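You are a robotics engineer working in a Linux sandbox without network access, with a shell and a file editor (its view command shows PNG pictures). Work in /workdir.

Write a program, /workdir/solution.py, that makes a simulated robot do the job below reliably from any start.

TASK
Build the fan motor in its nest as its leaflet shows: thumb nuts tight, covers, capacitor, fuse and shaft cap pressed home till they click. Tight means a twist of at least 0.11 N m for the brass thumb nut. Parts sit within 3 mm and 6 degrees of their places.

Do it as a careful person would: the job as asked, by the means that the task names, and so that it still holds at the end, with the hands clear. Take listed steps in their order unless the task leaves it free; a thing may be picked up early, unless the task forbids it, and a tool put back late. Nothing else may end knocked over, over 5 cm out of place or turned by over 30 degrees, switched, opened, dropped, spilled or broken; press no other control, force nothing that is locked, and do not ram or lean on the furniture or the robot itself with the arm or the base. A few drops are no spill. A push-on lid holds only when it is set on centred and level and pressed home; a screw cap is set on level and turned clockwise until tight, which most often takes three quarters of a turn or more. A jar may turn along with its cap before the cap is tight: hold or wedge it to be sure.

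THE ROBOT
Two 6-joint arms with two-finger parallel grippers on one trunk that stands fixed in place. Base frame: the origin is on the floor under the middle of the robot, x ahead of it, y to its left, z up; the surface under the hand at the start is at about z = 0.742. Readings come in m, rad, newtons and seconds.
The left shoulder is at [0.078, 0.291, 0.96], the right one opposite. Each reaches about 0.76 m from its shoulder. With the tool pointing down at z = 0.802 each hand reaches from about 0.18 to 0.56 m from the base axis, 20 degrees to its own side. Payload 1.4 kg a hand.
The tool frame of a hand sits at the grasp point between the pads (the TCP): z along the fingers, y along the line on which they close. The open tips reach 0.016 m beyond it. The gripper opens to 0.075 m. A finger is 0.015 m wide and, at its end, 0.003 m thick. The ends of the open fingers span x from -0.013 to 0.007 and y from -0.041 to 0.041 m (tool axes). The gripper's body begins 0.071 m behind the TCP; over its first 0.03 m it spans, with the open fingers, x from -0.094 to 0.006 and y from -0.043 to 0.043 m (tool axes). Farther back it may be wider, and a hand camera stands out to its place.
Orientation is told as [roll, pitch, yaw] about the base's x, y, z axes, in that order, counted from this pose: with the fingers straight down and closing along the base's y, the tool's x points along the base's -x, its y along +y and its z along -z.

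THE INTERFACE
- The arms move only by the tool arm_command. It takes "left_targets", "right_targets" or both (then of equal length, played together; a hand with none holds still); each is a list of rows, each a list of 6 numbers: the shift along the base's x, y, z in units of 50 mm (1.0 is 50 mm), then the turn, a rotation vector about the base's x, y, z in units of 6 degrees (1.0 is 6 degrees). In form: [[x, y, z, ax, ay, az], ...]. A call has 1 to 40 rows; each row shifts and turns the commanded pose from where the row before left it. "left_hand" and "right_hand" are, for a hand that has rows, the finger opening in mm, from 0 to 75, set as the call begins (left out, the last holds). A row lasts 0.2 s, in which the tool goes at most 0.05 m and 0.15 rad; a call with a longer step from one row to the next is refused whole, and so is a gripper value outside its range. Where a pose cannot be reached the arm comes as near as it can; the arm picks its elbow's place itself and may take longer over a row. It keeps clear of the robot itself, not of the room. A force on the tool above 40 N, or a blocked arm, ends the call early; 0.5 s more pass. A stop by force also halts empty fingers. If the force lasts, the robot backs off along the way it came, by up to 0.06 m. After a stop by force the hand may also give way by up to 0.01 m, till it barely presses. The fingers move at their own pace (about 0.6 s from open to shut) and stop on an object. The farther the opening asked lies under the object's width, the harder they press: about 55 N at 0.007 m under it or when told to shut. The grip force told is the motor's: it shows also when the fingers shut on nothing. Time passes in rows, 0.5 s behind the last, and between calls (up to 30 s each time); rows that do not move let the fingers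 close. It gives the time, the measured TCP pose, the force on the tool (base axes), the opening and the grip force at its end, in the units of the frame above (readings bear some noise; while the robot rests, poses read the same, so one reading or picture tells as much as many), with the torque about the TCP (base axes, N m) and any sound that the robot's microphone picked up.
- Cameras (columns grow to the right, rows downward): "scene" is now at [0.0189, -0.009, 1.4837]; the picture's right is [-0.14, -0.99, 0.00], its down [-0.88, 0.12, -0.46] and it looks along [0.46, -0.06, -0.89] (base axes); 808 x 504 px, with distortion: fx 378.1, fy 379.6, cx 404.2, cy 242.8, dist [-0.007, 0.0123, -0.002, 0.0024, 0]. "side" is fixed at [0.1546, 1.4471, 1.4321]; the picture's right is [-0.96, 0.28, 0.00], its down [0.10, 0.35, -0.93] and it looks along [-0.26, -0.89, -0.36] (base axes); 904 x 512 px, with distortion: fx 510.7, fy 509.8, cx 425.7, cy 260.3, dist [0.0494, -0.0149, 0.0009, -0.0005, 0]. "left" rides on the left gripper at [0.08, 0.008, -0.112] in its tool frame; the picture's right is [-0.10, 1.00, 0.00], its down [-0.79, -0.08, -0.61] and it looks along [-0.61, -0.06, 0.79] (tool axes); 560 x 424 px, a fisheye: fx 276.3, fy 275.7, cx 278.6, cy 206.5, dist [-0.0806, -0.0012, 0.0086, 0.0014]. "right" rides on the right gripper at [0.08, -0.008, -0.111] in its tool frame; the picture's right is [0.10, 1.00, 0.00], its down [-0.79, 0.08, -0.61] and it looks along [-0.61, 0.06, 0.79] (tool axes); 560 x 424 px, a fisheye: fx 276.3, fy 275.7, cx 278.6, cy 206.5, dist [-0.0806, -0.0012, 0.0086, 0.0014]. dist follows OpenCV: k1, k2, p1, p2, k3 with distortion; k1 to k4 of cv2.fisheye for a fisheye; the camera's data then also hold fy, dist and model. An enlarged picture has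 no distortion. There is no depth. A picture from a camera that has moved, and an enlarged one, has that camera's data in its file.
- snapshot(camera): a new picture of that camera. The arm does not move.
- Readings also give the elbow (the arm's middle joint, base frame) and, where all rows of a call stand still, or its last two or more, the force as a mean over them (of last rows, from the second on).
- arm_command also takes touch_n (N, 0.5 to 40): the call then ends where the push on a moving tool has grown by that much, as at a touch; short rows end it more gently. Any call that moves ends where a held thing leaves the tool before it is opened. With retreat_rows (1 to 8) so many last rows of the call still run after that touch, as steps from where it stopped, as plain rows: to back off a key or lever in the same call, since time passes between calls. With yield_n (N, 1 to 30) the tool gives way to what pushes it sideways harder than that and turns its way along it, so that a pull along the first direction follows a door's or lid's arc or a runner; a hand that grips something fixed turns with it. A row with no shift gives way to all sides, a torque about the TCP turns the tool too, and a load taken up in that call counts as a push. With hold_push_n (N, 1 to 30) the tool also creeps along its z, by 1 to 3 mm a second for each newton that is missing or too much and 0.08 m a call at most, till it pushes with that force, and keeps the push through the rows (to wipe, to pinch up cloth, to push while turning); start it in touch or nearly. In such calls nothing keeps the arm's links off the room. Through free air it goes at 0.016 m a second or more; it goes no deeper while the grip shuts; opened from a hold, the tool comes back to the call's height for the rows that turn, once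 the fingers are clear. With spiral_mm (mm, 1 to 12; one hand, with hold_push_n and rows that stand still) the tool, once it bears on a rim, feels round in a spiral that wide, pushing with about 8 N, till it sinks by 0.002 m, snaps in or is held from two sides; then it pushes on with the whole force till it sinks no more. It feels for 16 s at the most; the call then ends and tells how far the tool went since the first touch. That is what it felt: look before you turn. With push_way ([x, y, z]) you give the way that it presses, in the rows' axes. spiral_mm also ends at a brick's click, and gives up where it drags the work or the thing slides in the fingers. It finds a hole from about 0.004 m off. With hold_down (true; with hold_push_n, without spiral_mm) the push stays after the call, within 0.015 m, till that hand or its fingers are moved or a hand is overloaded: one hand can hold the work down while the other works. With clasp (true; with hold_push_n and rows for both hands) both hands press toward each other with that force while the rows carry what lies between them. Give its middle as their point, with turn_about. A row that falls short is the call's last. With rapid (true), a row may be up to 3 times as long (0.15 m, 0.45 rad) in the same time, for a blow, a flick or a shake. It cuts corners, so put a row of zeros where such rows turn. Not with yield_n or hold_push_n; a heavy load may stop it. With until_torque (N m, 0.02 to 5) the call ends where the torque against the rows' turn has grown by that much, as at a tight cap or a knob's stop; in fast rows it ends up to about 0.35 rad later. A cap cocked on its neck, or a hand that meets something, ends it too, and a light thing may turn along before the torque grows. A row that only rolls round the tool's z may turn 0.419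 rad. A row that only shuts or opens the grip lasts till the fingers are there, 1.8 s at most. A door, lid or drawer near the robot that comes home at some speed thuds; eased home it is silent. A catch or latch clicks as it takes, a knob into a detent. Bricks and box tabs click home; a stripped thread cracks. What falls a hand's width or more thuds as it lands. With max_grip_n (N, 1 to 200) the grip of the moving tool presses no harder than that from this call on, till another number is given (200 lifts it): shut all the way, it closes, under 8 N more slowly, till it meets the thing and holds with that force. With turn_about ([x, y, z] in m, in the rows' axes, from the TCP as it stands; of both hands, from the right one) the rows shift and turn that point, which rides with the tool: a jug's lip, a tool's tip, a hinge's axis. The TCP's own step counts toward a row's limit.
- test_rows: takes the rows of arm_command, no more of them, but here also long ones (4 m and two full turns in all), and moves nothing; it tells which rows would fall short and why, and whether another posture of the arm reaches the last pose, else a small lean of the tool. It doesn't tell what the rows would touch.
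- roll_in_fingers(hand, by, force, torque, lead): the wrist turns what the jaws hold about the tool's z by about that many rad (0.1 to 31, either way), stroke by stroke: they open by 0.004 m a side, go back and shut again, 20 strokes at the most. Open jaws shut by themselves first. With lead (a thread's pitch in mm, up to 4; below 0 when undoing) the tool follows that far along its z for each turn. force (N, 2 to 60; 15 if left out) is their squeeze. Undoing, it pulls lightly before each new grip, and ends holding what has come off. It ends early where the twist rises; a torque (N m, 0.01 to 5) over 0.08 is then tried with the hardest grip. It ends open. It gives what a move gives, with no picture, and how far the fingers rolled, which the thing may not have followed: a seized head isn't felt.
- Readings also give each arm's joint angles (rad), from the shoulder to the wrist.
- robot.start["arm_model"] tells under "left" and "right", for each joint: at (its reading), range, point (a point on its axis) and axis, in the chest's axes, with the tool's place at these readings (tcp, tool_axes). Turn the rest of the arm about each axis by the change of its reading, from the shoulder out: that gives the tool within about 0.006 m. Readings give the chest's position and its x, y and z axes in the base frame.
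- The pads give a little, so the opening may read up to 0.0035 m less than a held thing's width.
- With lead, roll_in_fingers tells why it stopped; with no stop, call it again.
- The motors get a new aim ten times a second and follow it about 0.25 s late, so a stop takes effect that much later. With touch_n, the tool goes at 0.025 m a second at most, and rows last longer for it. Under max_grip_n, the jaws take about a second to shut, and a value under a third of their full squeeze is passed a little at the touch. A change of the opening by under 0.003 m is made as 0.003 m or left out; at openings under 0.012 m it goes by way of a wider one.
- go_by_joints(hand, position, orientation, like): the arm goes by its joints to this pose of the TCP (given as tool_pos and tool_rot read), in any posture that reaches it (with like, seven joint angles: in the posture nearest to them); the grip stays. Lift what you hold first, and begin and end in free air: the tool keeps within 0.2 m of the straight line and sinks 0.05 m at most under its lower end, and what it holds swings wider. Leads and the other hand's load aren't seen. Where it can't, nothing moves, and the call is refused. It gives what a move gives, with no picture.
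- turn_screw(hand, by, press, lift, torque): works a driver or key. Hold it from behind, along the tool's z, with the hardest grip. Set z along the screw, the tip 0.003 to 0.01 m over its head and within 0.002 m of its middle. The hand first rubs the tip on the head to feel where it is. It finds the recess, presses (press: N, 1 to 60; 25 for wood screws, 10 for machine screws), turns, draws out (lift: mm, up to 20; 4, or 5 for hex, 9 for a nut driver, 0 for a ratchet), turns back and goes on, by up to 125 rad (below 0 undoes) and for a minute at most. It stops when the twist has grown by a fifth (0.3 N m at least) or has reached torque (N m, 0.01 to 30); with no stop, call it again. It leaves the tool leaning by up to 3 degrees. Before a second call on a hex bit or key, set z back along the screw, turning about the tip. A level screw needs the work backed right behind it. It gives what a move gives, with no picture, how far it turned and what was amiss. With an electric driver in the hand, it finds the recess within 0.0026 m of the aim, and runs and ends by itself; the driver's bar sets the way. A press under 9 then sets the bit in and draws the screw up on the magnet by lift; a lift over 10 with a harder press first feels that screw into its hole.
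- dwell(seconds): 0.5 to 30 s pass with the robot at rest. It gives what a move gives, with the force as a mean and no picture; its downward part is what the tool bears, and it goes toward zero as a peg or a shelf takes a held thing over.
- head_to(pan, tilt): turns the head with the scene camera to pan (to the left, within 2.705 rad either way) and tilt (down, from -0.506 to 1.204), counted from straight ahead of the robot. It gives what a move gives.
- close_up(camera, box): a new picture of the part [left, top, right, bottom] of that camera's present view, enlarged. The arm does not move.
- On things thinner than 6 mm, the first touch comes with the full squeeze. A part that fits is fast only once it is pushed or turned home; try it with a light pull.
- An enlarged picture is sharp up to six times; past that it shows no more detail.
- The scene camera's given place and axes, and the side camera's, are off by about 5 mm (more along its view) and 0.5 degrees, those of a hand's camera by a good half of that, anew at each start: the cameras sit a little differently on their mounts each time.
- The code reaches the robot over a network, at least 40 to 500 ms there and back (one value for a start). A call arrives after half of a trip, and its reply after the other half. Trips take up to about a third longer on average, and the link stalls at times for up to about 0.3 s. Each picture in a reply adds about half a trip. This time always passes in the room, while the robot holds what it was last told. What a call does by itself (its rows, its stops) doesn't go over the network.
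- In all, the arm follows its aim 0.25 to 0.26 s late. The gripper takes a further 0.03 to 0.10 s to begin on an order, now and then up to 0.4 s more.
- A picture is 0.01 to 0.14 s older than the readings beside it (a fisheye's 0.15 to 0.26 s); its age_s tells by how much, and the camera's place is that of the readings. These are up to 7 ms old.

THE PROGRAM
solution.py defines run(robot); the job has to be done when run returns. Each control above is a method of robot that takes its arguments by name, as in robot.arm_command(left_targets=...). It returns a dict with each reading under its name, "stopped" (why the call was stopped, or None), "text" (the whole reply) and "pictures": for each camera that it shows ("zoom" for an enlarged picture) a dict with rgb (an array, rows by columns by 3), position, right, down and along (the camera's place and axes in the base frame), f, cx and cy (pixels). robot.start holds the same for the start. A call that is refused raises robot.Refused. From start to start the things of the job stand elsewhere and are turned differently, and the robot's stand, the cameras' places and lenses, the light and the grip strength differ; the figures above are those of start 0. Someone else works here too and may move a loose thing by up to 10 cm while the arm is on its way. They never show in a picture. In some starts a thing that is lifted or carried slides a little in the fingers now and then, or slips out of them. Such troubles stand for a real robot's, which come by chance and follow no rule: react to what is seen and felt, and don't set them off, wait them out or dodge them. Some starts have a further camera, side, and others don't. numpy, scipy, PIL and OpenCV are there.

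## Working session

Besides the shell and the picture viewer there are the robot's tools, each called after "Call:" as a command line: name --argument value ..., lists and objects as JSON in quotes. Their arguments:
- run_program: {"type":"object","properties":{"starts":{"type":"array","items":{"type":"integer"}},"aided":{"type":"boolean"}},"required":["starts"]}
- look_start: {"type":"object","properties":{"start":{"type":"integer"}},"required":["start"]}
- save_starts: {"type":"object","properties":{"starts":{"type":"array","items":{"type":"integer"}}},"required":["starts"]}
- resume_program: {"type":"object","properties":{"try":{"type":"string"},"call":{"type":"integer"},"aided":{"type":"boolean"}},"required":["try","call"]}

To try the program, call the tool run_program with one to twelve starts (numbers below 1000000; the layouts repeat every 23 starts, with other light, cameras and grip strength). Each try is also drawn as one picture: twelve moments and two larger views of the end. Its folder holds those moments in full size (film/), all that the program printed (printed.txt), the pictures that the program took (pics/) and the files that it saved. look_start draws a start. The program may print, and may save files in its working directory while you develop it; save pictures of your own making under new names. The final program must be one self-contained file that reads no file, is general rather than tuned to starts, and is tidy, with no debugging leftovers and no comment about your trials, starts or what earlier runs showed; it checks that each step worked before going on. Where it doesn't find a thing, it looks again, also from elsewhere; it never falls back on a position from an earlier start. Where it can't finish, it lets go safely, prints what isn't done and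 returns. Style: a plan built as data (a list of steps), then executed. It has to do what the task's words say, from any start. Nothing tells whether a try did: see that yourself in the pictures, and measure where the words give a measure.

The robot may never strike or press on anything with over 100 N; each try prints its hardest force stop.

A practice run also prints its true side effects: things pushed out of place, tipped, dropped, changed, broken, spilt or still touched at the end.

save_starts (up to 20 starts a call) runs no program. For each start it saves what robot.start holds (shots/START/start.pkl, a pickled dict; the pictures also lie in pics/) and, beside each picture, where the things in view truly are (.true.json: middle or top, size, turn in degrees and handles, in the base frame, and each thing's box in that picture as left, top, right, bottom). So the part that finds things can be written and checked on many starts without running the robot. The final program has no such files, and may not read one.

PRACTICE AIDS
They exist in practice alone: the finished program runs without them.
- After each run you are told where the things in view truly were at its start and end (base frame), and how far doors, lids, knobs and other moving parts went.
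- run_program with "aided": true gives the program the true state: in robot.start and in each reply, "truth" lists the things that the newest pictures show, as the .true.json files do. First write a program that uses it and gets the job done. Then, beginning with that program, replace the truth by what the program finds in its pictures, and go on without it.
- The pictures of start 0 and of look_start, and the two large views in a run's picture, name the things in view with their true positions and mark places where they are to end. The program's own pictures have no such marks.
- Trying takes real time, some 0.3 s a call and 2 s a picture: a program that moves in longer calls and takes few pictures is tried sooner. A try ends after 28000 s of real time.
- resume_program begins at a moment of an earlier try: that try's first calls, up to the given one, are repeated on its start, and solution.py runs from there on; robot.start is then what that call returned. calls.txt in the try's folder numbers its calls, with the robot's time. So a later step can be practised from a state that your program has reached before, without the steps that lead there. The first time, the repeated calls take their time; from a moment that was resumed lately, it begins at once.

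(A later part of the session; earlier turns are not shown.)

```bash
cd /workdir && cat src/35_survey.py src/30_vision.py
```

```text
# ---------------------------------------------------------------- finding things

def stitch(pictures):
    """One picture from enlarged parts of the same view, exposed like the darkest; and what is white in each part."""
    f = pictures[0]["f"]
    centres = [np.array([p["cx"], p["cy"]]) * f / p["f"] for p in pictures]
    centre = np.max(centres, 0)
    size = np.max([centre - c + np.array(p["rgb"].shape[1::-1]) * f / p["f"] for p, c in zip(pictures, centres)], 0)
    layers = [cv2.warpAffine(p["rgb"], np.c_[np.eye(2) * f / p["f"], centre - c], (int(size[0]) - 1, int(size[1]) - 1))
              for p, c in zip(pictures, centres)]
    covered = [cv2.erode(np.uint8(layer.max(-1) > 0), np.ones((3, 3))) > 0 for layer in layers]
    links, ratios = [np.ones(len(layers))], [0.0]
    for i, j in itertools.combinations(range(len(layers)), 2):
        a, b = (layer[covered[i] & covered[j]].ravel() for layer in (layers[i], layers[j]))
        fair = (np.minimum(a, b) > 30) & (np.maximum(a, b) < 230)
        if fair.sum() > 1000:
            links.append(np.eye(len(layers))[i] - np.eye(len(layers))[j])
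            ratios.append(np.log(a[fair].mean() / b[fair].mean()))
    exposures = np.linalg.lstsq(np.array(links), ratios, rcond=None)[0]
    shares, rgb = np.exp(exposures.min() - exposures), np.zeros_like(layers[0])
    for k in np.argsort(shares):
        rgb[covered[k]] = layers[k][covered[k]] * shares[k]
    return dict(pictures[0], rgb=rgb, cx=centre[0], cy=centre[1]), 255 * shares


def white_balance(rgb):
    """The gains that give the green work mat its plain colour."""
    pixels = rgb[::3, ::3].reshape(-1, 3).astype(np.float32)
    green = pixels[(pixels[:, 1] > 1.1 * pixels[:, 0]) & (pixels[:, 1] > 1.1 * pixels[:, 2]) & (pixels[:, 1] > 40)]
    return np.float32(MAT) / np.median(green, 0) if len(green) > 200 else np.ones(3, np.float32)


def shades(rgb):
    """Two measures of hue and a weak one of brightness."""
    return np.log(np.float32(rgb) + 8) @ np.float32([[1, 0, 0], [-1, -1, 0.5], [0, 1, 0]])


@dataclass(eq=False)
class Sighting:
    kind: Kind
    pose: np.ndarray
    score: float

    @property
    def middle(self):
        return carry(self.pose, self.kind.bulk.middle)

    def meets(self, other):
        """Whether the other's middle lies within this one's bulk, as seen from above."""
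        local = carry(inverse(self.pose), np.r_[other.middle[:2], self.middle[2]])
        return (self.kind.bulk.planes @ np.r_[local, 1]).max() < 5 * MM

    def apart(self, others):
        return not any(self.meets(other) or other.meets(self) for other in others)


def best_of(sightings, wanted):
    """Sightings for a list of kinds, the surest first; no two take up the same room."""
    found, wanted = [], list(wanted)
    for one in sorted(sightings, key=lambda one: -one.score):
        if one.score > 0.15 and one.kind in wanted and one.apart(found):
            found.append(one)
            wanted.remove(one.kind)
    return found


class Survey:
    """A view laid out flat on the table, and the search for things in it."""

    CELL = 2 * MM

    def __init__(self, view, whites=(255,)):
        gains = white_balance(view.rgb)
        self.view, self.whites = view, np.outer(np.unique(np.round(whites, -1)), gains)
        self.shade = shades(cv2.GaussianBlur(view.rgb, (0, 0), 0.8) * gains)
        x, y = np.meshgrid(np.arange(0.1, 0.95, self.CELL), np.arange(-0.8, 0.8, self.CELL), indexing="ij")
        self.cells = np.stack([x, y, np.full_like(x, TABLE_Z)], -1)
        self.pixels = view.project(self.cells)
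        self.seen = view.holds(self.pixels, 2) & (view.depth(self.cells) > 0.02)
        self.flat = self.flatten(self.shade)
        self.mat = self.likeness(self.flat, GREEN, BROWN) * self.seen
        self.bare = self.blur(self.mat, 2 * MM) > 0.35
        self.table, patches = np.zeros_like(self.bare), cv2.findNonZero(cv2.erode(np.uint8(self.bare), np.ones((15, 15))))
        if patches is not None:
            self.table = cv2.fillConvexPoly(np.uint8(self.table), cv2.convexHull(patches), 1) > 0

    def likeness(self, shade, *colours):
        """How well, from 0 to 1, each shade lies in the range of one of the colours, overexposed or not."""
        best, glaring = 0, [np.minimum(np.outer((0.8, 1.05), bright), white)
                            for _, bright in colours for white in self.whites if (bright > white).any()]
        for colour in (*colours, *glaring):
            dark, bright = shades(colour)
            along = np.clip((shade[..., 2:] - dark[2]) / max(bright[2] - dark[2], 1e-3), 0, 1)
            width = 0.06 + 0.1 * np.linalg.norm(dark[:2])
            best = np.maximum(best, np.exp(-0.5 * ((shade - dark - along * (bright - dark)) ** 2).sum(-1) / width ** 2))
        return best

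    def flatten(self, image):
        return self.view.sample(image, self.pixels)

    def blur(self, image, width):
        size = (2 * round(width / self.CELL) + 1,) * 2
        return cv2.blur(cv2.blur(cv2.blur(np.float32(image), size), size), size).clip(0)

    def blobs(self, masks, radius, count, alone=True):
        """The pixels where some masks of the flat map gather most, at a size and with the mat round them."""
        score = np.prod([self.blur(mask, radius * 0.9) for mask in masks], 0) ** (1 / len(masks))
        if alone:
            around = self.blur(np.minimum(self.mat * 2, 1), radius * 0.6 + 0.02)
            score = (score - 0.5 * self.blur(np.max(masks, 0), radius * 2) / len(masks) ** 2) * around ** 2
        size = 2 * int(radius / self.CELL) + 1
        rows, cols = np.nonzero((score == cv2.dilate(score, np.ones((size, size)))) & (score > 0.005))
        order = np.argsort(-score[rows, cols])[:count]
        return list(self.pixels[rows[order], cols[order]])

    def plausible(self, kind, T, others):
        """How much the picture has the kind's colours inside its outline, and the mat round it."""
        inside, covered = self.view.silhouette([(kind.solids, T)]), self.view.silhouette(others)
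        u, v, w, h = cv2.boundingRect(inside)
        box = np.s_[max(v - 12, 0):v + h + 12, max(u - 12, 0):u + w + 12]
        shade, inside, free = self.shade[box], inside[box], covered[box] == 0
        rim = (cv2.dilate(inside, np.ones((15, 15))) > cv2.dilate(inside, np.ones((5, 5)))) & free
        inside = (inside > 0) & free
        if inside.sum() < 30 or rim.sum() < 30:
            return 0.0
        own, mat = self.likeness(shade, *kind.colours), self.likeness(shade, GREEN, BROWN)
        return min(1, own[inside].mean() / 0.55) * min(1, mat[rim].mean() / 0.35) * (1 - 0.6 * own[rim].mean())

    def examine(self, kind, pixel, others, attitudes, leniency=0.0):
        """The best fit of the kind near a pixel, standing or lying and at any turn."""
        view, sightings = self.view, []
        for support, T in view.resting_fits(kind, pixel, others, attitudes, 0.007 + 0.6 * kind.bulk.half.min()):
            colour = leniency + (1 - leniency) * self.plausible(kind, T, others)
            usual = kind.lies if T[2, 2] < 0.7 else kind.stands
            sightings.append(Sighting(kind, T, support ** 2 * colour * (1 if usual else 0.6)))
        best = max(sightings, key=lambda one: one.score)
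        if kind.marks and best.score > 0.1:
            T = view.right_way_round(kind, best.pose, others)[0]
            best.pose = view.fit([(kind.solids, T)], others, best.middle, spread((3, 3, 0.3), (0.2, 0.2, 4))).motion @ T
        return best

    def allows(self, kind, T, others):
        """Whether a thing may still have a pose: it is seen there, or the place is hidden."""
        if self.view.visible(carry(T, kind.skin), others).mean() < 0.5:
            return True
        fit = self.view.fit([(kind.solids, T)], others, carry(T, kind.middle), spread((3, 3, 0.3), (0.2, 0.2, 3)), 6 * MM)
        return fit.support ** 2 * self.plausible(kind, fit.motion @ T, others) > 0.25

    def leaflet(self, nest):
        """The pose of the leaflet behind the nest: its foot runs along x, and it leans toward y."""
        paper = self.blur(self.likeness(self.flat, PAPER) * self.seen, 3 * MM)
        facing = spin(2, 0 if nest[0, 1] > 0 else np.pi)

        def step(T, along):
            cells = [(carry(T, np.c_[along, np.full((len(along), 2), (y, 0))]) - self.cells[0, 0]) / self.CELL
                     for y in (8 * MM, -8 * MM)]
            behind, before = (self.view.sample(paper, c[:, 1::-1]) for c in cells)
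            return behind - before

        feet = (nest @ pose(turn=facing) @ pose((0, back, 0), spin(2, turn * DEG))
                for back in np.arange(0.07, 0.35, 0.004) for turn in range(-15, 16, 2))
        foot = max(feet, key=lambda T: step(T, np.linspace(-0.12, 0.2, 30)).sum())
        along = np.arange(-0.45, 0.45, 0.005)
        return foot @ pose((along[np.argmax(np.convolve(step(foot, along), np.ones(85), "same"))], 0, 0))

    def find(self, wanted, others, area, known=(), doubts=(), thorough=False):
        """Sightings for a list of kinds, apart from some known ones.

        Doubts are pairs of a kind and a place where it was sought in vain. A thorough search tries whatever
        is not mat, in any attitude, and goes less by colour.
        """
        area = area & self.seen & (self.flatten(self.view.silhouette(others)) == 0)
        sightings = []
        for kind in dict.fromkeys(wanted):
            radius, count = kind.bulk.half.mean(), wanted.count(kind) + 4
            pixels = self.blobs([self.likeness(self.flat, colour) * area for colour in kind.colours], radius, count, kind is not NEST)
            if thorough:
                odd = self.blobs([np.maximum(1 - 2 * self.mat, 0) * area], radius, count + 3)
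                sightings += [self.examine(kind, pixel, others, (STANDING, LYING), 0.35) for pixel in pixels + odd]
            else:
                attitudes = [STANDING] * kind.stands + [LYING] * kind.lies
                sightings += [self.examine(kind, pixel, others, attitudes) for pixel in pixels]
        sightings = [one for one in sightings if one.apart(known)]
        for one, (kind, place) in itertools.product(sightings, doubts):
            one.score *= 0.4 if one.kind is kind and np.linalg.norm(one.middle - place) < 15 * MM else 1
        found = best_of(sightings, wanted)
        for one in sightings:
            larger = [(other.kind.solids, other.pose) for other in found if other.kind.radius > 2 * one.kind.radius]
            one.score *= 1 if self.view.visible(one.middle[None], larger)[0] else 0.3
        return best_of(sightings, wanted)

# ---------------------------------------------------------------- fitting solids to a picture

def camera_of(picture):
    axes = np.array([picture["right"], picture["down"], picture["along"]]).T
    return pose(picture["position"], Rotation.from_matrix(axes).as_matrix())


def in_sight(eye, points, bodies):
    """Which points no body hides from the eye."""
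    seen = np.ones(len(points), bool)
    for solids, T in bodies:
        back = inverse(T)
        start, local = carry(back, eye), carry(back, points)
        for solid in solids:
            seen[seen] = ~solid.hides(start, local[seen], 0.9 * MM)
    return seen


class View:
    """An enlarged picture, the pose of its camera, and the doubt where the table is in it. Bodies are pairs of solids and a pose."""

    TONES = np.array([[0.33, 0.34, 0.33], [0.9, -0.9, 0.0], [0.35, 0.35, -0.7]], np.float32)
    RIM = 48

    def __init__(self, picture, camera, doubt=spread(0, 0)):
        self.rgb, self.f = picture["rgb"], picture["f"]
        self.centre = np.array([picture["cx"], picture["cy"]])
        self.size = np.array(self.rgb.shape[1::-1])
        self.camera, self.doubt = camera, doubt
        exposure = np.float32(np.clip(95 / (np.median(self.rgb[::4, ::4].mean(-1)) + 1), 0.9, 2))
        self.tones = cv2.GaussianBlur(self.rgb * exposure, (0, 0), 1.0) @ self.TONES.T
        self.responses = {}

    @property
    def eye(self):
        return self.camera[:3, 3]

    def depth(self, points):
        return (points - self.eye) @ self.camera[:3, 2]

    def project(self, points):
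        local = (points - self.eye) @ self.camera[:3, :3]
        return self.centre + self.f * local[..., :2] / np.maximum(local[..., 2:], 1e-3)

    def holds(self, pixels, margin=0):
        return ((pixels > margin) & (pixels < self.size - 1 - margin)).all(-1)

    def onto_level(self, pixels, z):
        rays = np.concatenate([(pixels - self.centre) / self.f, np.ones_like(pixels[..., :1])], -1)
        rays = rays @ self.camera[:3, :3].T
        return self.eye + rays * (z - self.eye[2]) / rays[..., 2:]

    @staticmethod
    def sample(image, pixels):
        grid = pixels.astype(np.float32).reshape(len(pixels), -1, 2)
        out = cv2.remap(image, grid, None, cv2.INTER_LINEAR, borderMode=cv2.BORDER_REPLICATE)
        return out.reshape(pixels.shape[:-1] + image.shape[2:])

    def visible(self, points, bodies):
        seen = self.holds(self.project(points), 4)
        seen[seen] = in_sight(self.eye, points[seen], bodies)
        return seen

    def silhouette(self, bodies):
        mask = np.zeros(self.rgb.shape[:2], np.uint8)
        for solids, T in bodies:
            for solid in solids:
                corners = carry(T, solid.corners)
                corners = corners[self.depth(corners) > 0.01]
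                if len(corners) > 2:
                    cv2.fillConvexPoly(mask, cv2.convexHull(self.project(corners).round().astype(np.int32)), 1)
        return mask

    def marked(self, kind, T, others):
        """How well the picture bears out the kind's marks, if it has this pose."""
        score = 0.0
        for mark in kind.marks:
            pairs = carry(T, mark.pairs * MM)
            weight = min(1, 2.5 * T[:3, :3] @ mark.normal @ unit(self.eye - pairs[0].mean(0)) - 0.5)
            seen = weight > 0 and self.visible(pairs[0], others)
            if np.mean(seen) > 0.5:
                a, b = self.sample(self.tones, self.project(pairs[:, seen]))[..., 0]
                contrast = np.percentile(np.abs(a - b) / (np.maximum(a, b) + 20), 85)
                score += weight * mark.sign * np.log(np.clip(contrast / mark.level, 0.3, 4))
        return score

    def right_way_round(self, kind, T, others, lead=0.0):
        """Of the ways in which a marked thing could rest within the same outline, the one that its marks show, and by what lead."""
        ways = 4 if kind.square else 2
        turned = [kind.turned_over(T, 2 * np.pi * k / ways) for k in range(ways)]
        fits = [self.fit([(kind.solids, one)], others, carry(T, kind.middle), spread(2, 2), 4 * MM) for one in turned]
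        scores = np.array([self.marked(kind, fit.motion @ one, others) + 5 * fit.support for fit, one in zip(fits, turned)])
        scores[0] += lead
        return turned[scores.argmax()] if scores.argmax() else T, np.ptp(np.sort(scores)[-2:])

    def edges(self, bodies, others=(), gap=7):
        """Points and tangents of the visible edges of the bodies, some `gap` pixels apart."""
        points, tangents = [np.zeros((0, 3))], [np.zeros((0, 3))]
        for solids, T in bodies:
            eye = carry(inverse(T), self.eye)
            for solid in solids:
                step = gap * max(np.linalg.norm(solid.middle - eye), 0.05) / self.f
                p, t = solid.edges(eye, min(step, max(4 * MM, solid.radius / 4)))
                points.append(carry(T, p))
                tangents.append(t @ T[:3, :3].T)
        points, tangents = np.vstack(points), np.vstack(tangents)
        seen = self.visible(points, [*bodies, *others])
        return points[seen], tangents[seen]

    def normals(self, points, tangents):
        pixels = self.project(points)
        along = unit(self.project(points + 1e-4 * tangents) - pixels)
        return pixels, along @ np.array([[0, 1], [-1, 0]])

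    def crossings(self, pixels, normals, reach):
        """Offsets and weights of the picture's edges along each normal."""
        steps = np.arange(-reach - 2, reach + 3)
        along = normals @ np.array([[0, -1], [1, 0]])
        grid = (pixels[:, None, None] + steps[None, :, None, None] * normals[:, None, None]
                + np.array([-2.5, 0, 2.5])[None, None, :, None] * along[:, None, None])
        strip = self.sample(self.tones, grid)
        profile = strip.mean(2)
        slope = np.linalg.norm(profile[:, 2:] - profile[:, :-2], axis=-1) / 2
        sideways = np.linalg.norm(strip[:, 2:-2, 2] - strip[:, 2:-2, 0], axis=-1) / 5
        left, mid, right = slope[:, :-2], slope[:, 1:-1], slope[:, 2:]
        peak = (mid > left) & (mid >= right)
        offsets = steps[2:-2] + np.where(peak, (right - left) / np.maximum(2 * (2 * mid - left - right), 1e-6), 0)
        weights = peak * mid ** 2 / (mid ** 2 + 3.0 ** 2 + (3 * sideways) ** 2) * (mid / (mid + 6)) ** 0.5
        return offsets, weights

    def slopes(self, shrink):
        """The products xx, xy and yy of the picture's slopes, after shrinking it by a whole factor."""
        w, h = self.size // shrink
        products = np.zeros((3, h, w), np.float32)
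        for k in range(3):
            tone = cv2.resize(self.tones[:h * shrink, :w * shrink, k], (w, h), interpolation=cv2.INTER_AREA)
            dx, dy = (cv2.Sobel(tone, cv2.CV_32F, order, 1 - order, scale=1 / 8) for order in (1, 0))
            for product, a, b in zip(products, (dx, dx, dy), (dx, dy, dy)):
                product += a * b
        return products

    def response(self, shrink):
        """Edge strength in eight directions on the shrunk picture."""
        if shrink not in self.responses:
            xx, xy, yy = self.slopes(shrink)
            ways = spin(2, np.arange(8) * np.pi / 8)[:, :2, 0].tolist()
            maps = (((a * a * xx + 2 * a * b * xy + b * b * yy) / (xx + yy + 16)) ** 3 for a, b in ways)
            self.responses[shrink] = [np.pad(np.int8(np.rint(127 * (m - 0.7 * cv2.blur(m, (9, 9))))), self.RIM) for m in maps]
        return self.responses[shrink]

    def shifts(self, bodies, others, about, prior, reach, count=3):
        """The best few twists, pure shifts within reach, that lay the edges on the picture's; with scores."""
        points, tangents = self.edges(bodies, others, 8)
        if len(points) < 8:
            return [(0.0, np.zeros(6))]
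        scale = np.median(self.depth(points)) / self.f
        shrink = int(np.clip(round(reach / scale / 16), 1, 5))
        r = min(int(reach / scale / shrink) + 1, self.RIM - 1)
        pixels, normals = self.normals(points, tangents)
        maps = self.response(shrink)
        bins = np.round(heading(normals.T) / (np.pi / 8)).astype(int) % 8
        score = np.zeros((2 * r + 1, 2 * r + 1), np.float32)
        for (u, v), b in zip(((pixels + 0.5) / shrink).astype(int) + self.RIM - r, bins):
            score += maps[b][v:v + 2 * r + 1, u:u + 2 * r + 1]
        rows, cols = np.nonzero(score == cv2.dilate(score, np.ones((5, 5))))
        order = np.argsort(-score[rows, cols])[:count]
        ray = (about - self.eye) / self.depth(about)
        across = self.camera[:3, :2] - np.outer(self.camera[:3, 2], ray @ self.camera[:3, :2])
        blend = prior[:3, :3] @ across @ np.linalg.inv(across.T @ prior[:3, :3] @ across) * scale * shrink
        return [(score[v, u] / len(points) ** 0.7, np.r_[blend @ [u - r, v - r], 0, 0, 0])
                for v, u in zip(rows[order], cols[order]) if score[v, u] >= min(0.6 * score.max(), score.max())]

    def settle(self, bodies, others, about, prior, twist, widths):
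        """Draws the bodies' edges onto the picture's, from a twist, with ever narrower windows."""
        information = np.linalg.inv(prior)
        for width in widths:
            start = motion(twist, about)
            points, tangents = self.edges([(s, start @ T) for s, T in bodies], others)
            if len(points) < 8:
                return Fit(np.eye(4), about, np.zeros((6, 6)), 0.0, 0)
            pixels, normals = self.normals(points, tangents)
            offsets, weights = self.crossings(pixels, normals, int(3 * width) + 2)
            local = (points - self.eye) @ self.camera[:3, :3]
            pull = np.c_[normals, -(normals * local[:, :2]).sum(1) / local[:, 2]] * self.f / local[:, 2:]
            pull = pull @ self.camera[:3, :3].T
            rates = np.c_[pull, np.cross(points - about - twist[:3], pull)]
            step = np.zeros(6)
            for _ in range(5):
                match = weights * np.exp(-0.5 * ((offsets - (rates @ step)[:, None]) / width) ** 2)
                total = match.sum(1)
                trust = total / (total + 0.15) * min(1, 60 / len(points)) ** 0.5 / max(width, 1) ** 2
                aim = (match * offsets).sum(1) / np.maximum(total, 1e-9)
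                gain = rates.T @ (rates * trust[:, None])
                step = np.linalg.solve(gain + information, rates.T @ (trust * aim) - information @ twist)
            twist = twist_of(motion(step, about + twist[:3]) @ start, about)
        return Fit(motion(twist, about), about, gain, float(np.minimum(total / 0.5, 1).mean()), len(points))

    def fit(self, bodies, others, about, prior, search=0.0):
        """The rigid motion, with covariance `prior` about a point, that fits the bodies to the picture."""
        starts = [np.zeros(6)]
        if search:
            ray, scored = unit(about - self.eye), []
            for way in (np.r_[ray, 0, 0, 0], np.r_[0, 0, 0, ray]):
                step = 1.3 * prior @ way / np.sqrt(way @ prior @ way)
                starts += [step, -step]
            for start in starts:
                tried = [(solids, motion(start, about) @ T) for solids, T in bodies]
                scored += [(score, start + shift)
                           for score, shift in self.shifts(tried, others, about + start[:3], prior, search, 2)]
            starts = [start for _, start in sorted(scored, key=lambda one: -one[0])[:3]]
        fits = [self.settle(bodies, others, about, prior, start, (6, 4, 2.5, 1.6, 1.1)) for start in starts]
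        return max(fits, key=lambda fit: fit.support * fit.count ** 0.3)

    def resting_fits(self, kind, pixel, others, attitudes, reach):
        """The support and the pose of some good fits of a kind on the table near a pixel, at any turn."""
        fits = []
        for attitude in attitudes:
            place = self.onto_level(pixel, carry(kind.resting((0, 0), 0, attitude), kind.bulk.middle)[2])
            level = attitude in (LYING, ON_EDGE)
            prior = self.doubt + (spread((10, 10, 2), 9) if level and kind.height > 0.1 else spread((10, 10, 0.3), (0.2, 0.2, 8)))
            period = 2 * np.pi / (max(kind.turns, 1) if not level else 1 if len(kind.solids) > 1 else 2)
            step, tries = np.clip(0.005 / kind.radius, 5 * DEG, 15 * DEG), []
            for yaw in np.arange(0, period, step) if level or kind.turns else [0.0]:
                T = kind.resting(place, yaw, attitude)
                score, twist = self.shifts([(kind.solids, T)], others, place, prior, reach, 1)[0]
                tries.append((score, moved(T, twist[:3])))
            for _, T in sorted(tries, key=lambda one: -one[0])[:3]:
                fit = self.fit([(kind.solids, T)], others, carry(T, kind.bulk.middle), prior)
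                fits.append((fit.support, fit.motion @ T))
        return fits


@dataclass
class Fit:
    motion: np.ndarray
    about: np.ndarray
    gain: np.ndarray
    support: float
    count: int
```

```bash
cd /workdir && cat src/55_bench.py src/40_belief.py
```

```text
# ---------------------------------------------------------------- the bench: where things are

@dataclass(eq=False)
class Thing:
    name: str
    kind: Kind
    holder: object = None
    lost: bool = True
    built: bool = False
    clicked: bool = False
    hidden: bool = False        # whether only a hand's camera has found it
    sure: float = 0.0           # how sure it is which end is its top
    strain: object = None       # how the fingers squash it
    fitting: object = None      # how it was set in
    home: object = None         # where it was first taken from
    missed: tuple = ()          # tool poses at which it could not be gripped


class Bench:
    """The nest, the things round it and the hands. The nest, as first seen, fixes the frame."""

    ON_TABLE = spread((3, 3, 0.3), (0.4, 0.4, 3))
    LEANING = spread(3, 4)
    IN_HAND = spread((1.5, 0.4, 1.5), (1, 3, 1))
    SWINGS = np.radians([0, 6, -6, 12, -12, 20, -20, 30, -30, 42, -42, 55, -55, 70, -70, 90, -90])

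    def __init__(self, robot, names):
        self.robot, self.belief = robot, Belief()
        self.belief.set("stand", np.zeros(6), spread((7, 7, 1), (0.1, 0.1, 0.8)))
        self.hands = [Hand(robot, side, self.belief) for side in ("left", "right")]
        self.nest, self.stand = Thing("nest", NEST, built=True), Thing("stand", KINDS["stand"])
        self.things = [self.nest, *(Thing(name, KINDS[name]) for name in names), self.stand]
        self.placed = [self.nest]
        self.frame = robot.start["pictures"]["scene"]["rgb"].shape[1::-1]
        self.leaflet = self.clutter = self.free = self.unseen = self.view = None
        self.doubts, self.shunned = [], []

    def pose(self, thing):
        return thing.holder.true() @ self.belief[thing] if thing.holder else self.belief[thing]

    def put(self, thing, T, cov, holder=None):
        self.belief.set(thing, T, cov)
        thing.holder, thing.lost, thing.strain = holder, False, np.eye(4)

    def present(self, but=()):
        return [thing for thing in self.things if not thing.lost and thing not in but]

    def loose(self, but=()):
        return [thing for thing in self.present([*but, self.stand]) if not thing.built]

    def nearest_loose(self, name):
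        return min((thing for thing in self.present() if thing.name == name and not thing.built), default=None,
                   key=lambda thing: np.linalg.norm((self.pose(thing) - self.pose(self.nest))[:3, 3]))

    def reach(self, places):
        """How far places are, over the table, from the nearer arm's base."""
        return np.min([np.linalg.norm((places - hand.base)[..., :2], axis=-1) for hand in self.hands], 0)

    def last_built(self, name):
        return [thing for thing in self.placed if thing.built and thing.name == name][-1]

    def perched(self, thing):
        """Whether a thing is known to sit on the work, where the head camera does not look for it."""
        return not thing.lost and carry(self.pose(thing), thing.kind.corners)[:, 2].min() > TABLE_Z + 8 * MM

    def bodies(self, things):
        return [(thing.kind.solids, self.pose(thing) @ thing.strain) for thing in things]

    # ------------------------------------------------------------ looking from the head

    def overview(self):
        """The table as the head camera sees it, stitched from four enlarged pictures."""
        boxes = [np.array([u, v, u + 1 / 3, v + 1 / 3]) * (self.frame * 2) for u in (0.17, 0.497) for v in (0.2, 0.525)]
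        picture, whites = stitch([self.robot.close_up(camera="scene", box=box.tolist())["pictures"]["zoom"] for box in boxes])
        return Survey(View(picture, camera_of(picture)), whites)

    def survey(self):
        """Finds the nest if it is not known yet, and every loose thing anew."""
        survey = self.overview()
        if self.nest.lost:
            found = survey.find([NEST], [], survey.seen)
            if not found:
                raise Trouble("the nest is not in sight")
            T = found[0].pose
            self.put(self.nest, NEST.resting(T[:3, 3], heading(T[:3, 0]), STANDING), spread(0.01, 0.001))
            self.leaflet = survey.leaflet(found[0].pose)
        for thing in self.present():
            thing.lost = not (thing.built or thing.holder or thing.hidden or self.perched(thing) or survey.allows(
                thing.kind, self.pose(thing), [*self.bodies(self.present([thing])), *self.fixed()]))
        for thorough in (False, True):
            self.search(survey, thorough, doubts=self.doubts)
        self.chart(survey)

    def fixed(self):
        return [([LEAFLET], self.leaflet), ([SHELF], np.eye(4))]

    def search(self, survey, thorough, in_front=(), doubts=()):
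        """Looks for the lost things on the table round the nest; gives those that were found."""
        area, found = np.linalg.norm(survey.cells - self.pose(self.nest)[:3, 3], axis=-1) < 0.45, []
        area &= survey.blur(survey.table, 0.02) > 0.05
        lost = [thing for thing in self.things if thing.lost]
        others = [*self.bodies(self.present()), *self.fixed(), *in_front]
        known = [Sighting(thing.kind, self.pose(thing), 1) for thing in self.present() if not thing.holder]
        for one in survey.find([thing.kind for thing in lost], others, area, known, doubts, thorough):
            found.append(next(thing for thing in lost if thing.lost and thing.kind is one.kind))
            self.put(found[-1], one.pose, self.ON_TABLE)
            found[-1].sure = 0.3
        return found

    def chart(self, survey):
        """Notes the free mat, and as clutter whatever else stands on it."""
        view, table = survey.view, survey.table
        known = cv2.dilate(survey.flatten(view.silhouette(self.bodies(self.present()))), np.ones((11, 11))) > 0
        hidden = cv2.dilate(survey.flatten(view.silhouette(self.fixed())), np.ones((11, 11))) > 0
        plain = np.maximum(survey.mat, survey.likeness(survey.flat, WOOD))
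        clutter = (survey.blur(plain, 2 * MM) < 0.25) & table & survey.seen & ~known & ~hidden
        clutter &= np.linalg.norm(survey.cells - self.pose(self.nest)[:3, 3], axis=-1) < 0.55
        cells = survey.cells[::3, ::3][clutter[::3, ::3]]
        heights = np.clip(survey.blur(clutter, 12 * MM)[::3, ::3][clutter[::3, ::3]] * 0.1, 0.015, 0.055)
        self.clutter = np.vstack([cells + np.outer(heights * share, UP) for share in (0.5, 1)])
        room = cv2.distanceTransform(np.uint8(table & ~clutter & ~hidden & survey.seen), cv2.DIST_L2, 5) * survey.CELL
        self.unseen = survey.cells[::5, ::5][((known | hidden) & table | clutter)[::5, ::5]]
        even = cv2.erode(np.uint8(survey.bare | known), np.ones((15, 15))) > 0
        self.free = np.c_[survey.cells[::5, ::5][even[::5, ::5]], room[::5, ::5][even[::5, ::5]]]

    # ------------------------------------------------------------ looking from a hand

    def group(self, thing):
        """The thing; the nest comes with the square parts that are built onto it."""
        return [one for one in self.present() if one.built and one.kind.turns] if thing is self.nest else [thing]

    def in_the_way(self, hand, view, thing):
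        """The bodies that could hide a part of the thing."""
        def cone(one):
            ray = carry(self.pose(one), one.kind.middle) - view.eye
            return ray, np.arcsin(min(1, one.kind.radius / np.linalg.norm(ray)))

        ray, width = cone(thing)
        near = [one for one in self.present(self.group(thing)) if angle_between(cone(one)[0], ray) < cone(one)[1] + width]
        return self.bodies(near) + [(gripper(hand.width)[:3], hand.true())]

    def match(self, hand, view, thing):
        """Fits a thing to a hand's picture; also gives how its pose there hangs on the belief, and its spread."""
        view.camera, T = hand.camera(), self.pose(thing)
        about = carry(T, thing.kind.middle)
        rates = self.belief.rates([*hand.errors, thing], lambda: twist_of(
            view.camera @ inverse(hand.camera()) @ self.pose(thing) @ inverse(T), about))
        prior = rates @ self.belief.cov @ rates.T + spread(0.1, 0.1)
        reach = 3 * np.sqrt(np.linalg.eigvalsh(prior[:3, :3])[-1])
        search = reach if reach * view.f / np.linalg.norm(about - view.eye) > 14 else 0
        return view.fit(self.bodies(self.group(thing)), self.in_the_way(hand, view, thing), about, prior, search), rates, prior

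    def study(self, hand, view, thing, need=0.5):
        """Lets the belief learn from a hand's picture of a thing; gives the share of its edges that are there, if enough are."""
        fit, rates, prior = self.match(hand, view, thing)
        if fit.support < need:
            return 0.0
        ray = np.r_[fit.about - view.eye, 0, 0, 0] * 0.08 * MM / thing.kind.bulk.half.max()
        blur = np.eye(6) + fit.gain @ (spread(0.08, 0.1) + np.outer(ray, ray))
        gain = np.linalg.solve(blur, fit.gain)
        mean = twist_of(fit.motion, fit.about)
        mean = prior @ np.linalg.solve(np.eye(6) + gain @ prior, np.linalg.solve(blur, (np.linalg.inv(prior) + fit.gain) @ mean))
        self.belief.absorb(rates, prior, mean, gain)
        view.camera = hand.camera()
        return fit.support

    def look(self, hand, thing, doubt=None, margin=10 * MM, need=0.5):
        """Takes a picture of a thing and studies it; if it does not fit as expected, once more with `doubt` added to its pose."""
        view = self.view = hand.picture(carry(self.pose(thing), thing.kind.corners), margin)
        seen = self.study(hand, view, thing)
        if not seen and doubt is not None:
            self.belief.loosen(thing, doubt)
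            seen = self.study(hand, view, thing, need)
        return seen

    def choose(self, hand, thing, poses, cov, need=0.5):
        """Takes a picture of a thing that may have any of some poses, and studies it from the one that fits best."""
        view = self.view = hand.picture(np.vstack([carry(T, thing.kind.corners) for T in poses]), 10 * MM)
        supports = []
        for T in poses:
            self.put(thing, T, cov)
            supports.append(self.match(hand, view, thing)[0].support)
        self.put(thing, poses[np.argmax(supports)], cov)
        return self.study(hand, view, thing, need)

    def best_fit(self, hand, thing, poses, cov, reach):
        """The best fit of a thing to the last picture from any of some poses: its merit, its support and its pose."""
        view, others, fits = self.view, self.in_the_way(hand, self.view, thing), []
        edges = max(len(view.edges(self.bodies([thing]), others)[0]), 100)
        for T in poses:
            fit = view.fit([(thing.kind.solids, T @ thing.strain)], others, carry(T, thing.kind.middle), cov, reach)
            fits.append((fit.support * min(1, fit.count / edges) ** 0.5, fit.support, fit.motion @ T))
        return max(fits, key=lambda fit: fit[0])

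    def leaning(self, hand, thing, angles):
        """The merit and the pose of a thing's best fit to the last picture, if it may lean any way by about one of some angles."""
        T = self.pose(thing)
        leans = [UP * 0, *(way * angle * DEG for angle in angles for way in spin(2, np.arange(6) * np.pi / 3)[:, 0])]
        poses = [motion(np.r_[0, 0, 0, lean], carry(T, thing.kind.middle)) @ T for lean in leans]
        return self.best_fit(hand, thing, poses, spread((5, 5, 3), 5), 14 * MM)[::2]

    def on_table(self, hand, thing):
        """The support and the pose of a thing's best fit to the last picture, if it may rest on the table in any attitude."""
        view, kind, T = self.view, thing.kind, self.pose(thing)
        taken = np.vstack([self.cloud(self.nest)[:, :3], *(carry(self.pose(one), one.kind.bulk.middle) for one in self.present([thing]))])
        fits = view.resting_fits(kind, view.project(carry(T, kind.bulk.middle)), self.in_the_way(hand, view, thing), kind.attitudes, 22 * MM)
        return max((fit for fit in fits if np.linalg.norm(carry(fit[1], kind.bulk.middle) - taken, axis=1).min() > 10 * MM),
                   key=lambda fit: fit[0], default=(0, T))

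    def recognise(self, hand, thing):
        """Looks at a loose thing; tells whether it rests as was believed, and puts the belief right if not."""
        kind, perched = thing.kind, self.perched(thing)
        seen = self.look(hand, thing, self.ON_TABLE * 4, 22 * MM, 0.45)
        T, rivals = self.pose(thing), []
        if seen < 0.75 and not perched:
            support, rival = self.on_table(hand, thing)
            if not seen or kind.attitude(rival) != kind.attitude(T):
                rivals.append((support - 0.08, rival, self.ON_TABLE))
        if seen < 0.6 and kind.radius < 0.035:
            merit, rival = self.leaning(hand, thing, (12, 26) if perched else (11,))
            sunk = TABLE_Z - carry(rival, kind.corners)[:, 2].min()
            rivals.append((merit - 0.14, moved(rival, UP * sunk * (not perched)), self.LEANING))
        merit, rival, cov = max(rivals, key=lambda one: one[0], default=(0, T, None))
        as_believed = merit <= max(seen, 0.5)
        if not as_believed:
            self.put(thing, rival, cov)
            thing.sure = thing.sure if cov is self.LEANING else 0.0
        elif not seen:
            self.doubts.append((kind, carry(T, kind.bulk.middle)))
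            thing.hidden, thing.lost = False, True
            raise Trouble(f"the {thing.name} is not where it was")
        return self.read_marks(hand, thing) and as_believed

    def read_marks(self, hand, thing):
        """Tells whether the last picture agrees on which end of a thing is its top, and turns it over in the belief if not."""
        if not thing.kind.marks:
            return True
        T = self.pose(thing)
        shown, lead = self.view.right_way_round(thing.kind, T, self.in_the_way(hand, self.view, thing), thing.sure)
        thing.sure = min(lead, 6)
        if shown is not T:
            self.belief.set(thing, self.belief[thing] @ inverse(T) @ shown, self.IN_HAND if thing.holder else self.ON_TABLE)
        return shown is T

    def check_hold(self, hand, thing, points=()):
        """Sees how a thing sits in the fingers, also if it has swung or slid between them; some points are to be in the picture too."""
        kind, seen = thing.kind, 0.0
        if hand.width > min(kind.jaws) * MM / 2:
            self.view = hand.picture(np.vstack([carry(self.pose(thing), kind.corners), *points]), 10 * MM)
            seen = self.study(hand, self.view, thing, 0.38)
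            if seen < 0.65:
                tool, T = hand.true(), self.pose(thing)
                axes = np.kron(np.eye(2), tool[:3, :3])
                poses = [motion(np.r_[0, 0, 0, tool[:3, 1] * swing], carry(tool, PAD)) @ T for swing in self.SWINGS[:None if seen < 0.5 else 11]]
                poses += [moved(T, -UP * slide) for slide in np.arange(0.012, kind.height / 2, 0.012)]
                merit, support, rival = self.best_fit(hand, thing, poses, axes @ spread((4, 0.7, 4), (1, 5, 1)) @ axes.T, 12 * MM)
                far = seen and angle_between(rival[:3, 2], T[:3, 2]) > 15 * DEG
                if support > 0.6 and merit > max(seen + 0.16, 0.72 if far else 0.5):
                    self.belief.set(thing, inverse(tool) @ rival, self.IN_HAND * 4)
                    seen = self.study(hand, self.view, thing, 0.38)
        if not seen:
            raise Trouble(f"the {thing.name} is not in the fingers")

    def orient(self, hand):
        """Finds where the hand truly is, by the nest."""
        if not self.look(hand, self.nest):
            self.belief.loosen(hand.wander, np.diag((2 * hand.WANDER) ** 2))
            if not self.look(hand, self.nest):
                raise Trouble("the hand's camera does not find the nest")

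    def aim_camera(self, hand):
        """Finds how the camera sits on the hand, by the open fingers."""
        T = hand.true()
        view = hand.picture(carry(T, np.vstack([wire.corners for wire in OPEN_FINGERS])), 10 * MM)
        rates = self.belief.rates([hand.mount], lambda: twist_of(view.camera @ inverse(hand.camera()), T[:3, 3]))
        prior = rates @ self.belief.cov @ rates.T + spread(0.1, 0.05)
        fit = view.fit([(OPEN_FINGERS, T)], [], T[:3, 3], prior, 10 * MM)
        if fit.support > 0.7:
            self.belief.absorb(rates, prior, twist_of(fit.motion, T[:3, 3]), fit.gain)
        return fit.support > 0.7

    # ------------------------------------------------------------ room

    def cloud(self, thing):
        """Points on a thing, each with the distance that a hand must keep from it."""
        points = carry(self.pose(thing), thing.kind.skin)
        topples = thing.kind is KINDS["rotor"] and self.pose(thing)[2, 2] > 0.7
        return np.c_[points, np.full(len(points), 0 if thing.built else 14 * MM if topples else 2 * MM)]

    def obstacles(self, but=()):
        """Such points on everything that a hand must keep off."""
        room = (carry(self.leaflet, LEAFLET_FACE), 6 * MM), (SHELF_EDGE, 10 * MM), (self.clutter, 3 * MM)
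        return np.vstack([*(self.cloud(thing) for thing in self.present(but) if not thing.holder),
                          *(np.c_[points, np.full(len(points), keep)] for points, keep in room)])


def clearance(solids, T, obstacles, enough=0.03):
    """How far some solids at a pose are from the table and the obstacles, up to `enough`."""
    gap = enough
    for solid in solids:
        corners = carry(T, solid.corners)
        low, high = corners.min(0) - enough - 0.015, corners.max(0) + enough + 0.015
        near = obstacles[obstacles[:, 2] > low[2]]
        near = near[(near[:, 0] > low[0]) & (near[:, 0] < high[0]) & (near[:, 1] > low[1]) & (near[:, 1] < high[1])]
        gaps = solid.distance((near[:, :3] - T[:3, 3]) @ T[:3, :3]) - near[:, 3]
        gap = min(gap, corners[:, 2].min() - TABLE_Z, gaps.min(initial=enough))
    return gap


# ---------------------------------------------------------------- what is known, and how well

class Belief:
    """One Gaussian over named values: poses (which vary by a twist) and plain vectors."""

    def __init__(self):
        self.values, self.slots, self.cov = {}, {}, np.zeros((0, 0))

    def __getitem__(self, name):
        return self.values[name]

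    def set(self, name, value, cov):
        if name not in self.slots:
            self.slots[name] = len(self.cov) + np.arange(len(cov))
            self.cov = np.pad(self.cov, (0, len(cov)))
        slot = self.slots[name]
        self.cov[slot] = self.cov[:, slot] = 0
        self.cov[np.ix_(slot, slot)] = cov
        self.values[name] = value

    def loosen(self, name, cov):
        self.cov[np.ix_(self.slots[name], self.slots[name])] += cov

    def fade(self, name, keep, size):
        """Lets a vector drift anew about zero, by up to `size`, keeping a share of what it was."""
        slot = self.slots[name]
        self.values[name] = self.values[name] * keep
        self.cov[slot] *= keep[:, None]
        self.cov[:, slot] *= keep
        self.loosen(name, np.diag(size ** 2 * (1 - keep ** 2)))

    @staticmethod
    def nudged(value, step):
        return value + step if value.ndim == 1 else motion(step, value[:3, 3]) @ value

    def rates(self, names, measure):
        """How the vector that `measure` gives changes with the named values."""
        base = measure()
        rates = np.zeros((len(base), len(self.cov)))
        for name in names:
            value, slot = self.values[name], self.slots[name]
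            for k, step in zip(slot, np.eye(len(slot)) * 1e-5):
                self.values[name] = self.nudged(value, step)
                rates[:, k] = (measure() - base) / 1e-5
            self.values[name] = value
        return rates

    def absorb(self, rates, prior, mean, gain):
        """Takes in a measurement whose information is `gain` and that drew a quantity to `mean`."""
        link = self.cov @ rates.T
        step = link @ np.linalg.solve(prior, mean)
        self.cov -= link @ gain @ np.linalg.solve(np.eye(len(prior)) + prior @ gain, link.T)
        self.cov = (self.cov + self.cov.T) / 2
        for name, slot in self.slots.items():
            self.values[name] = self.nudged(self.values[name], step[slot])
```

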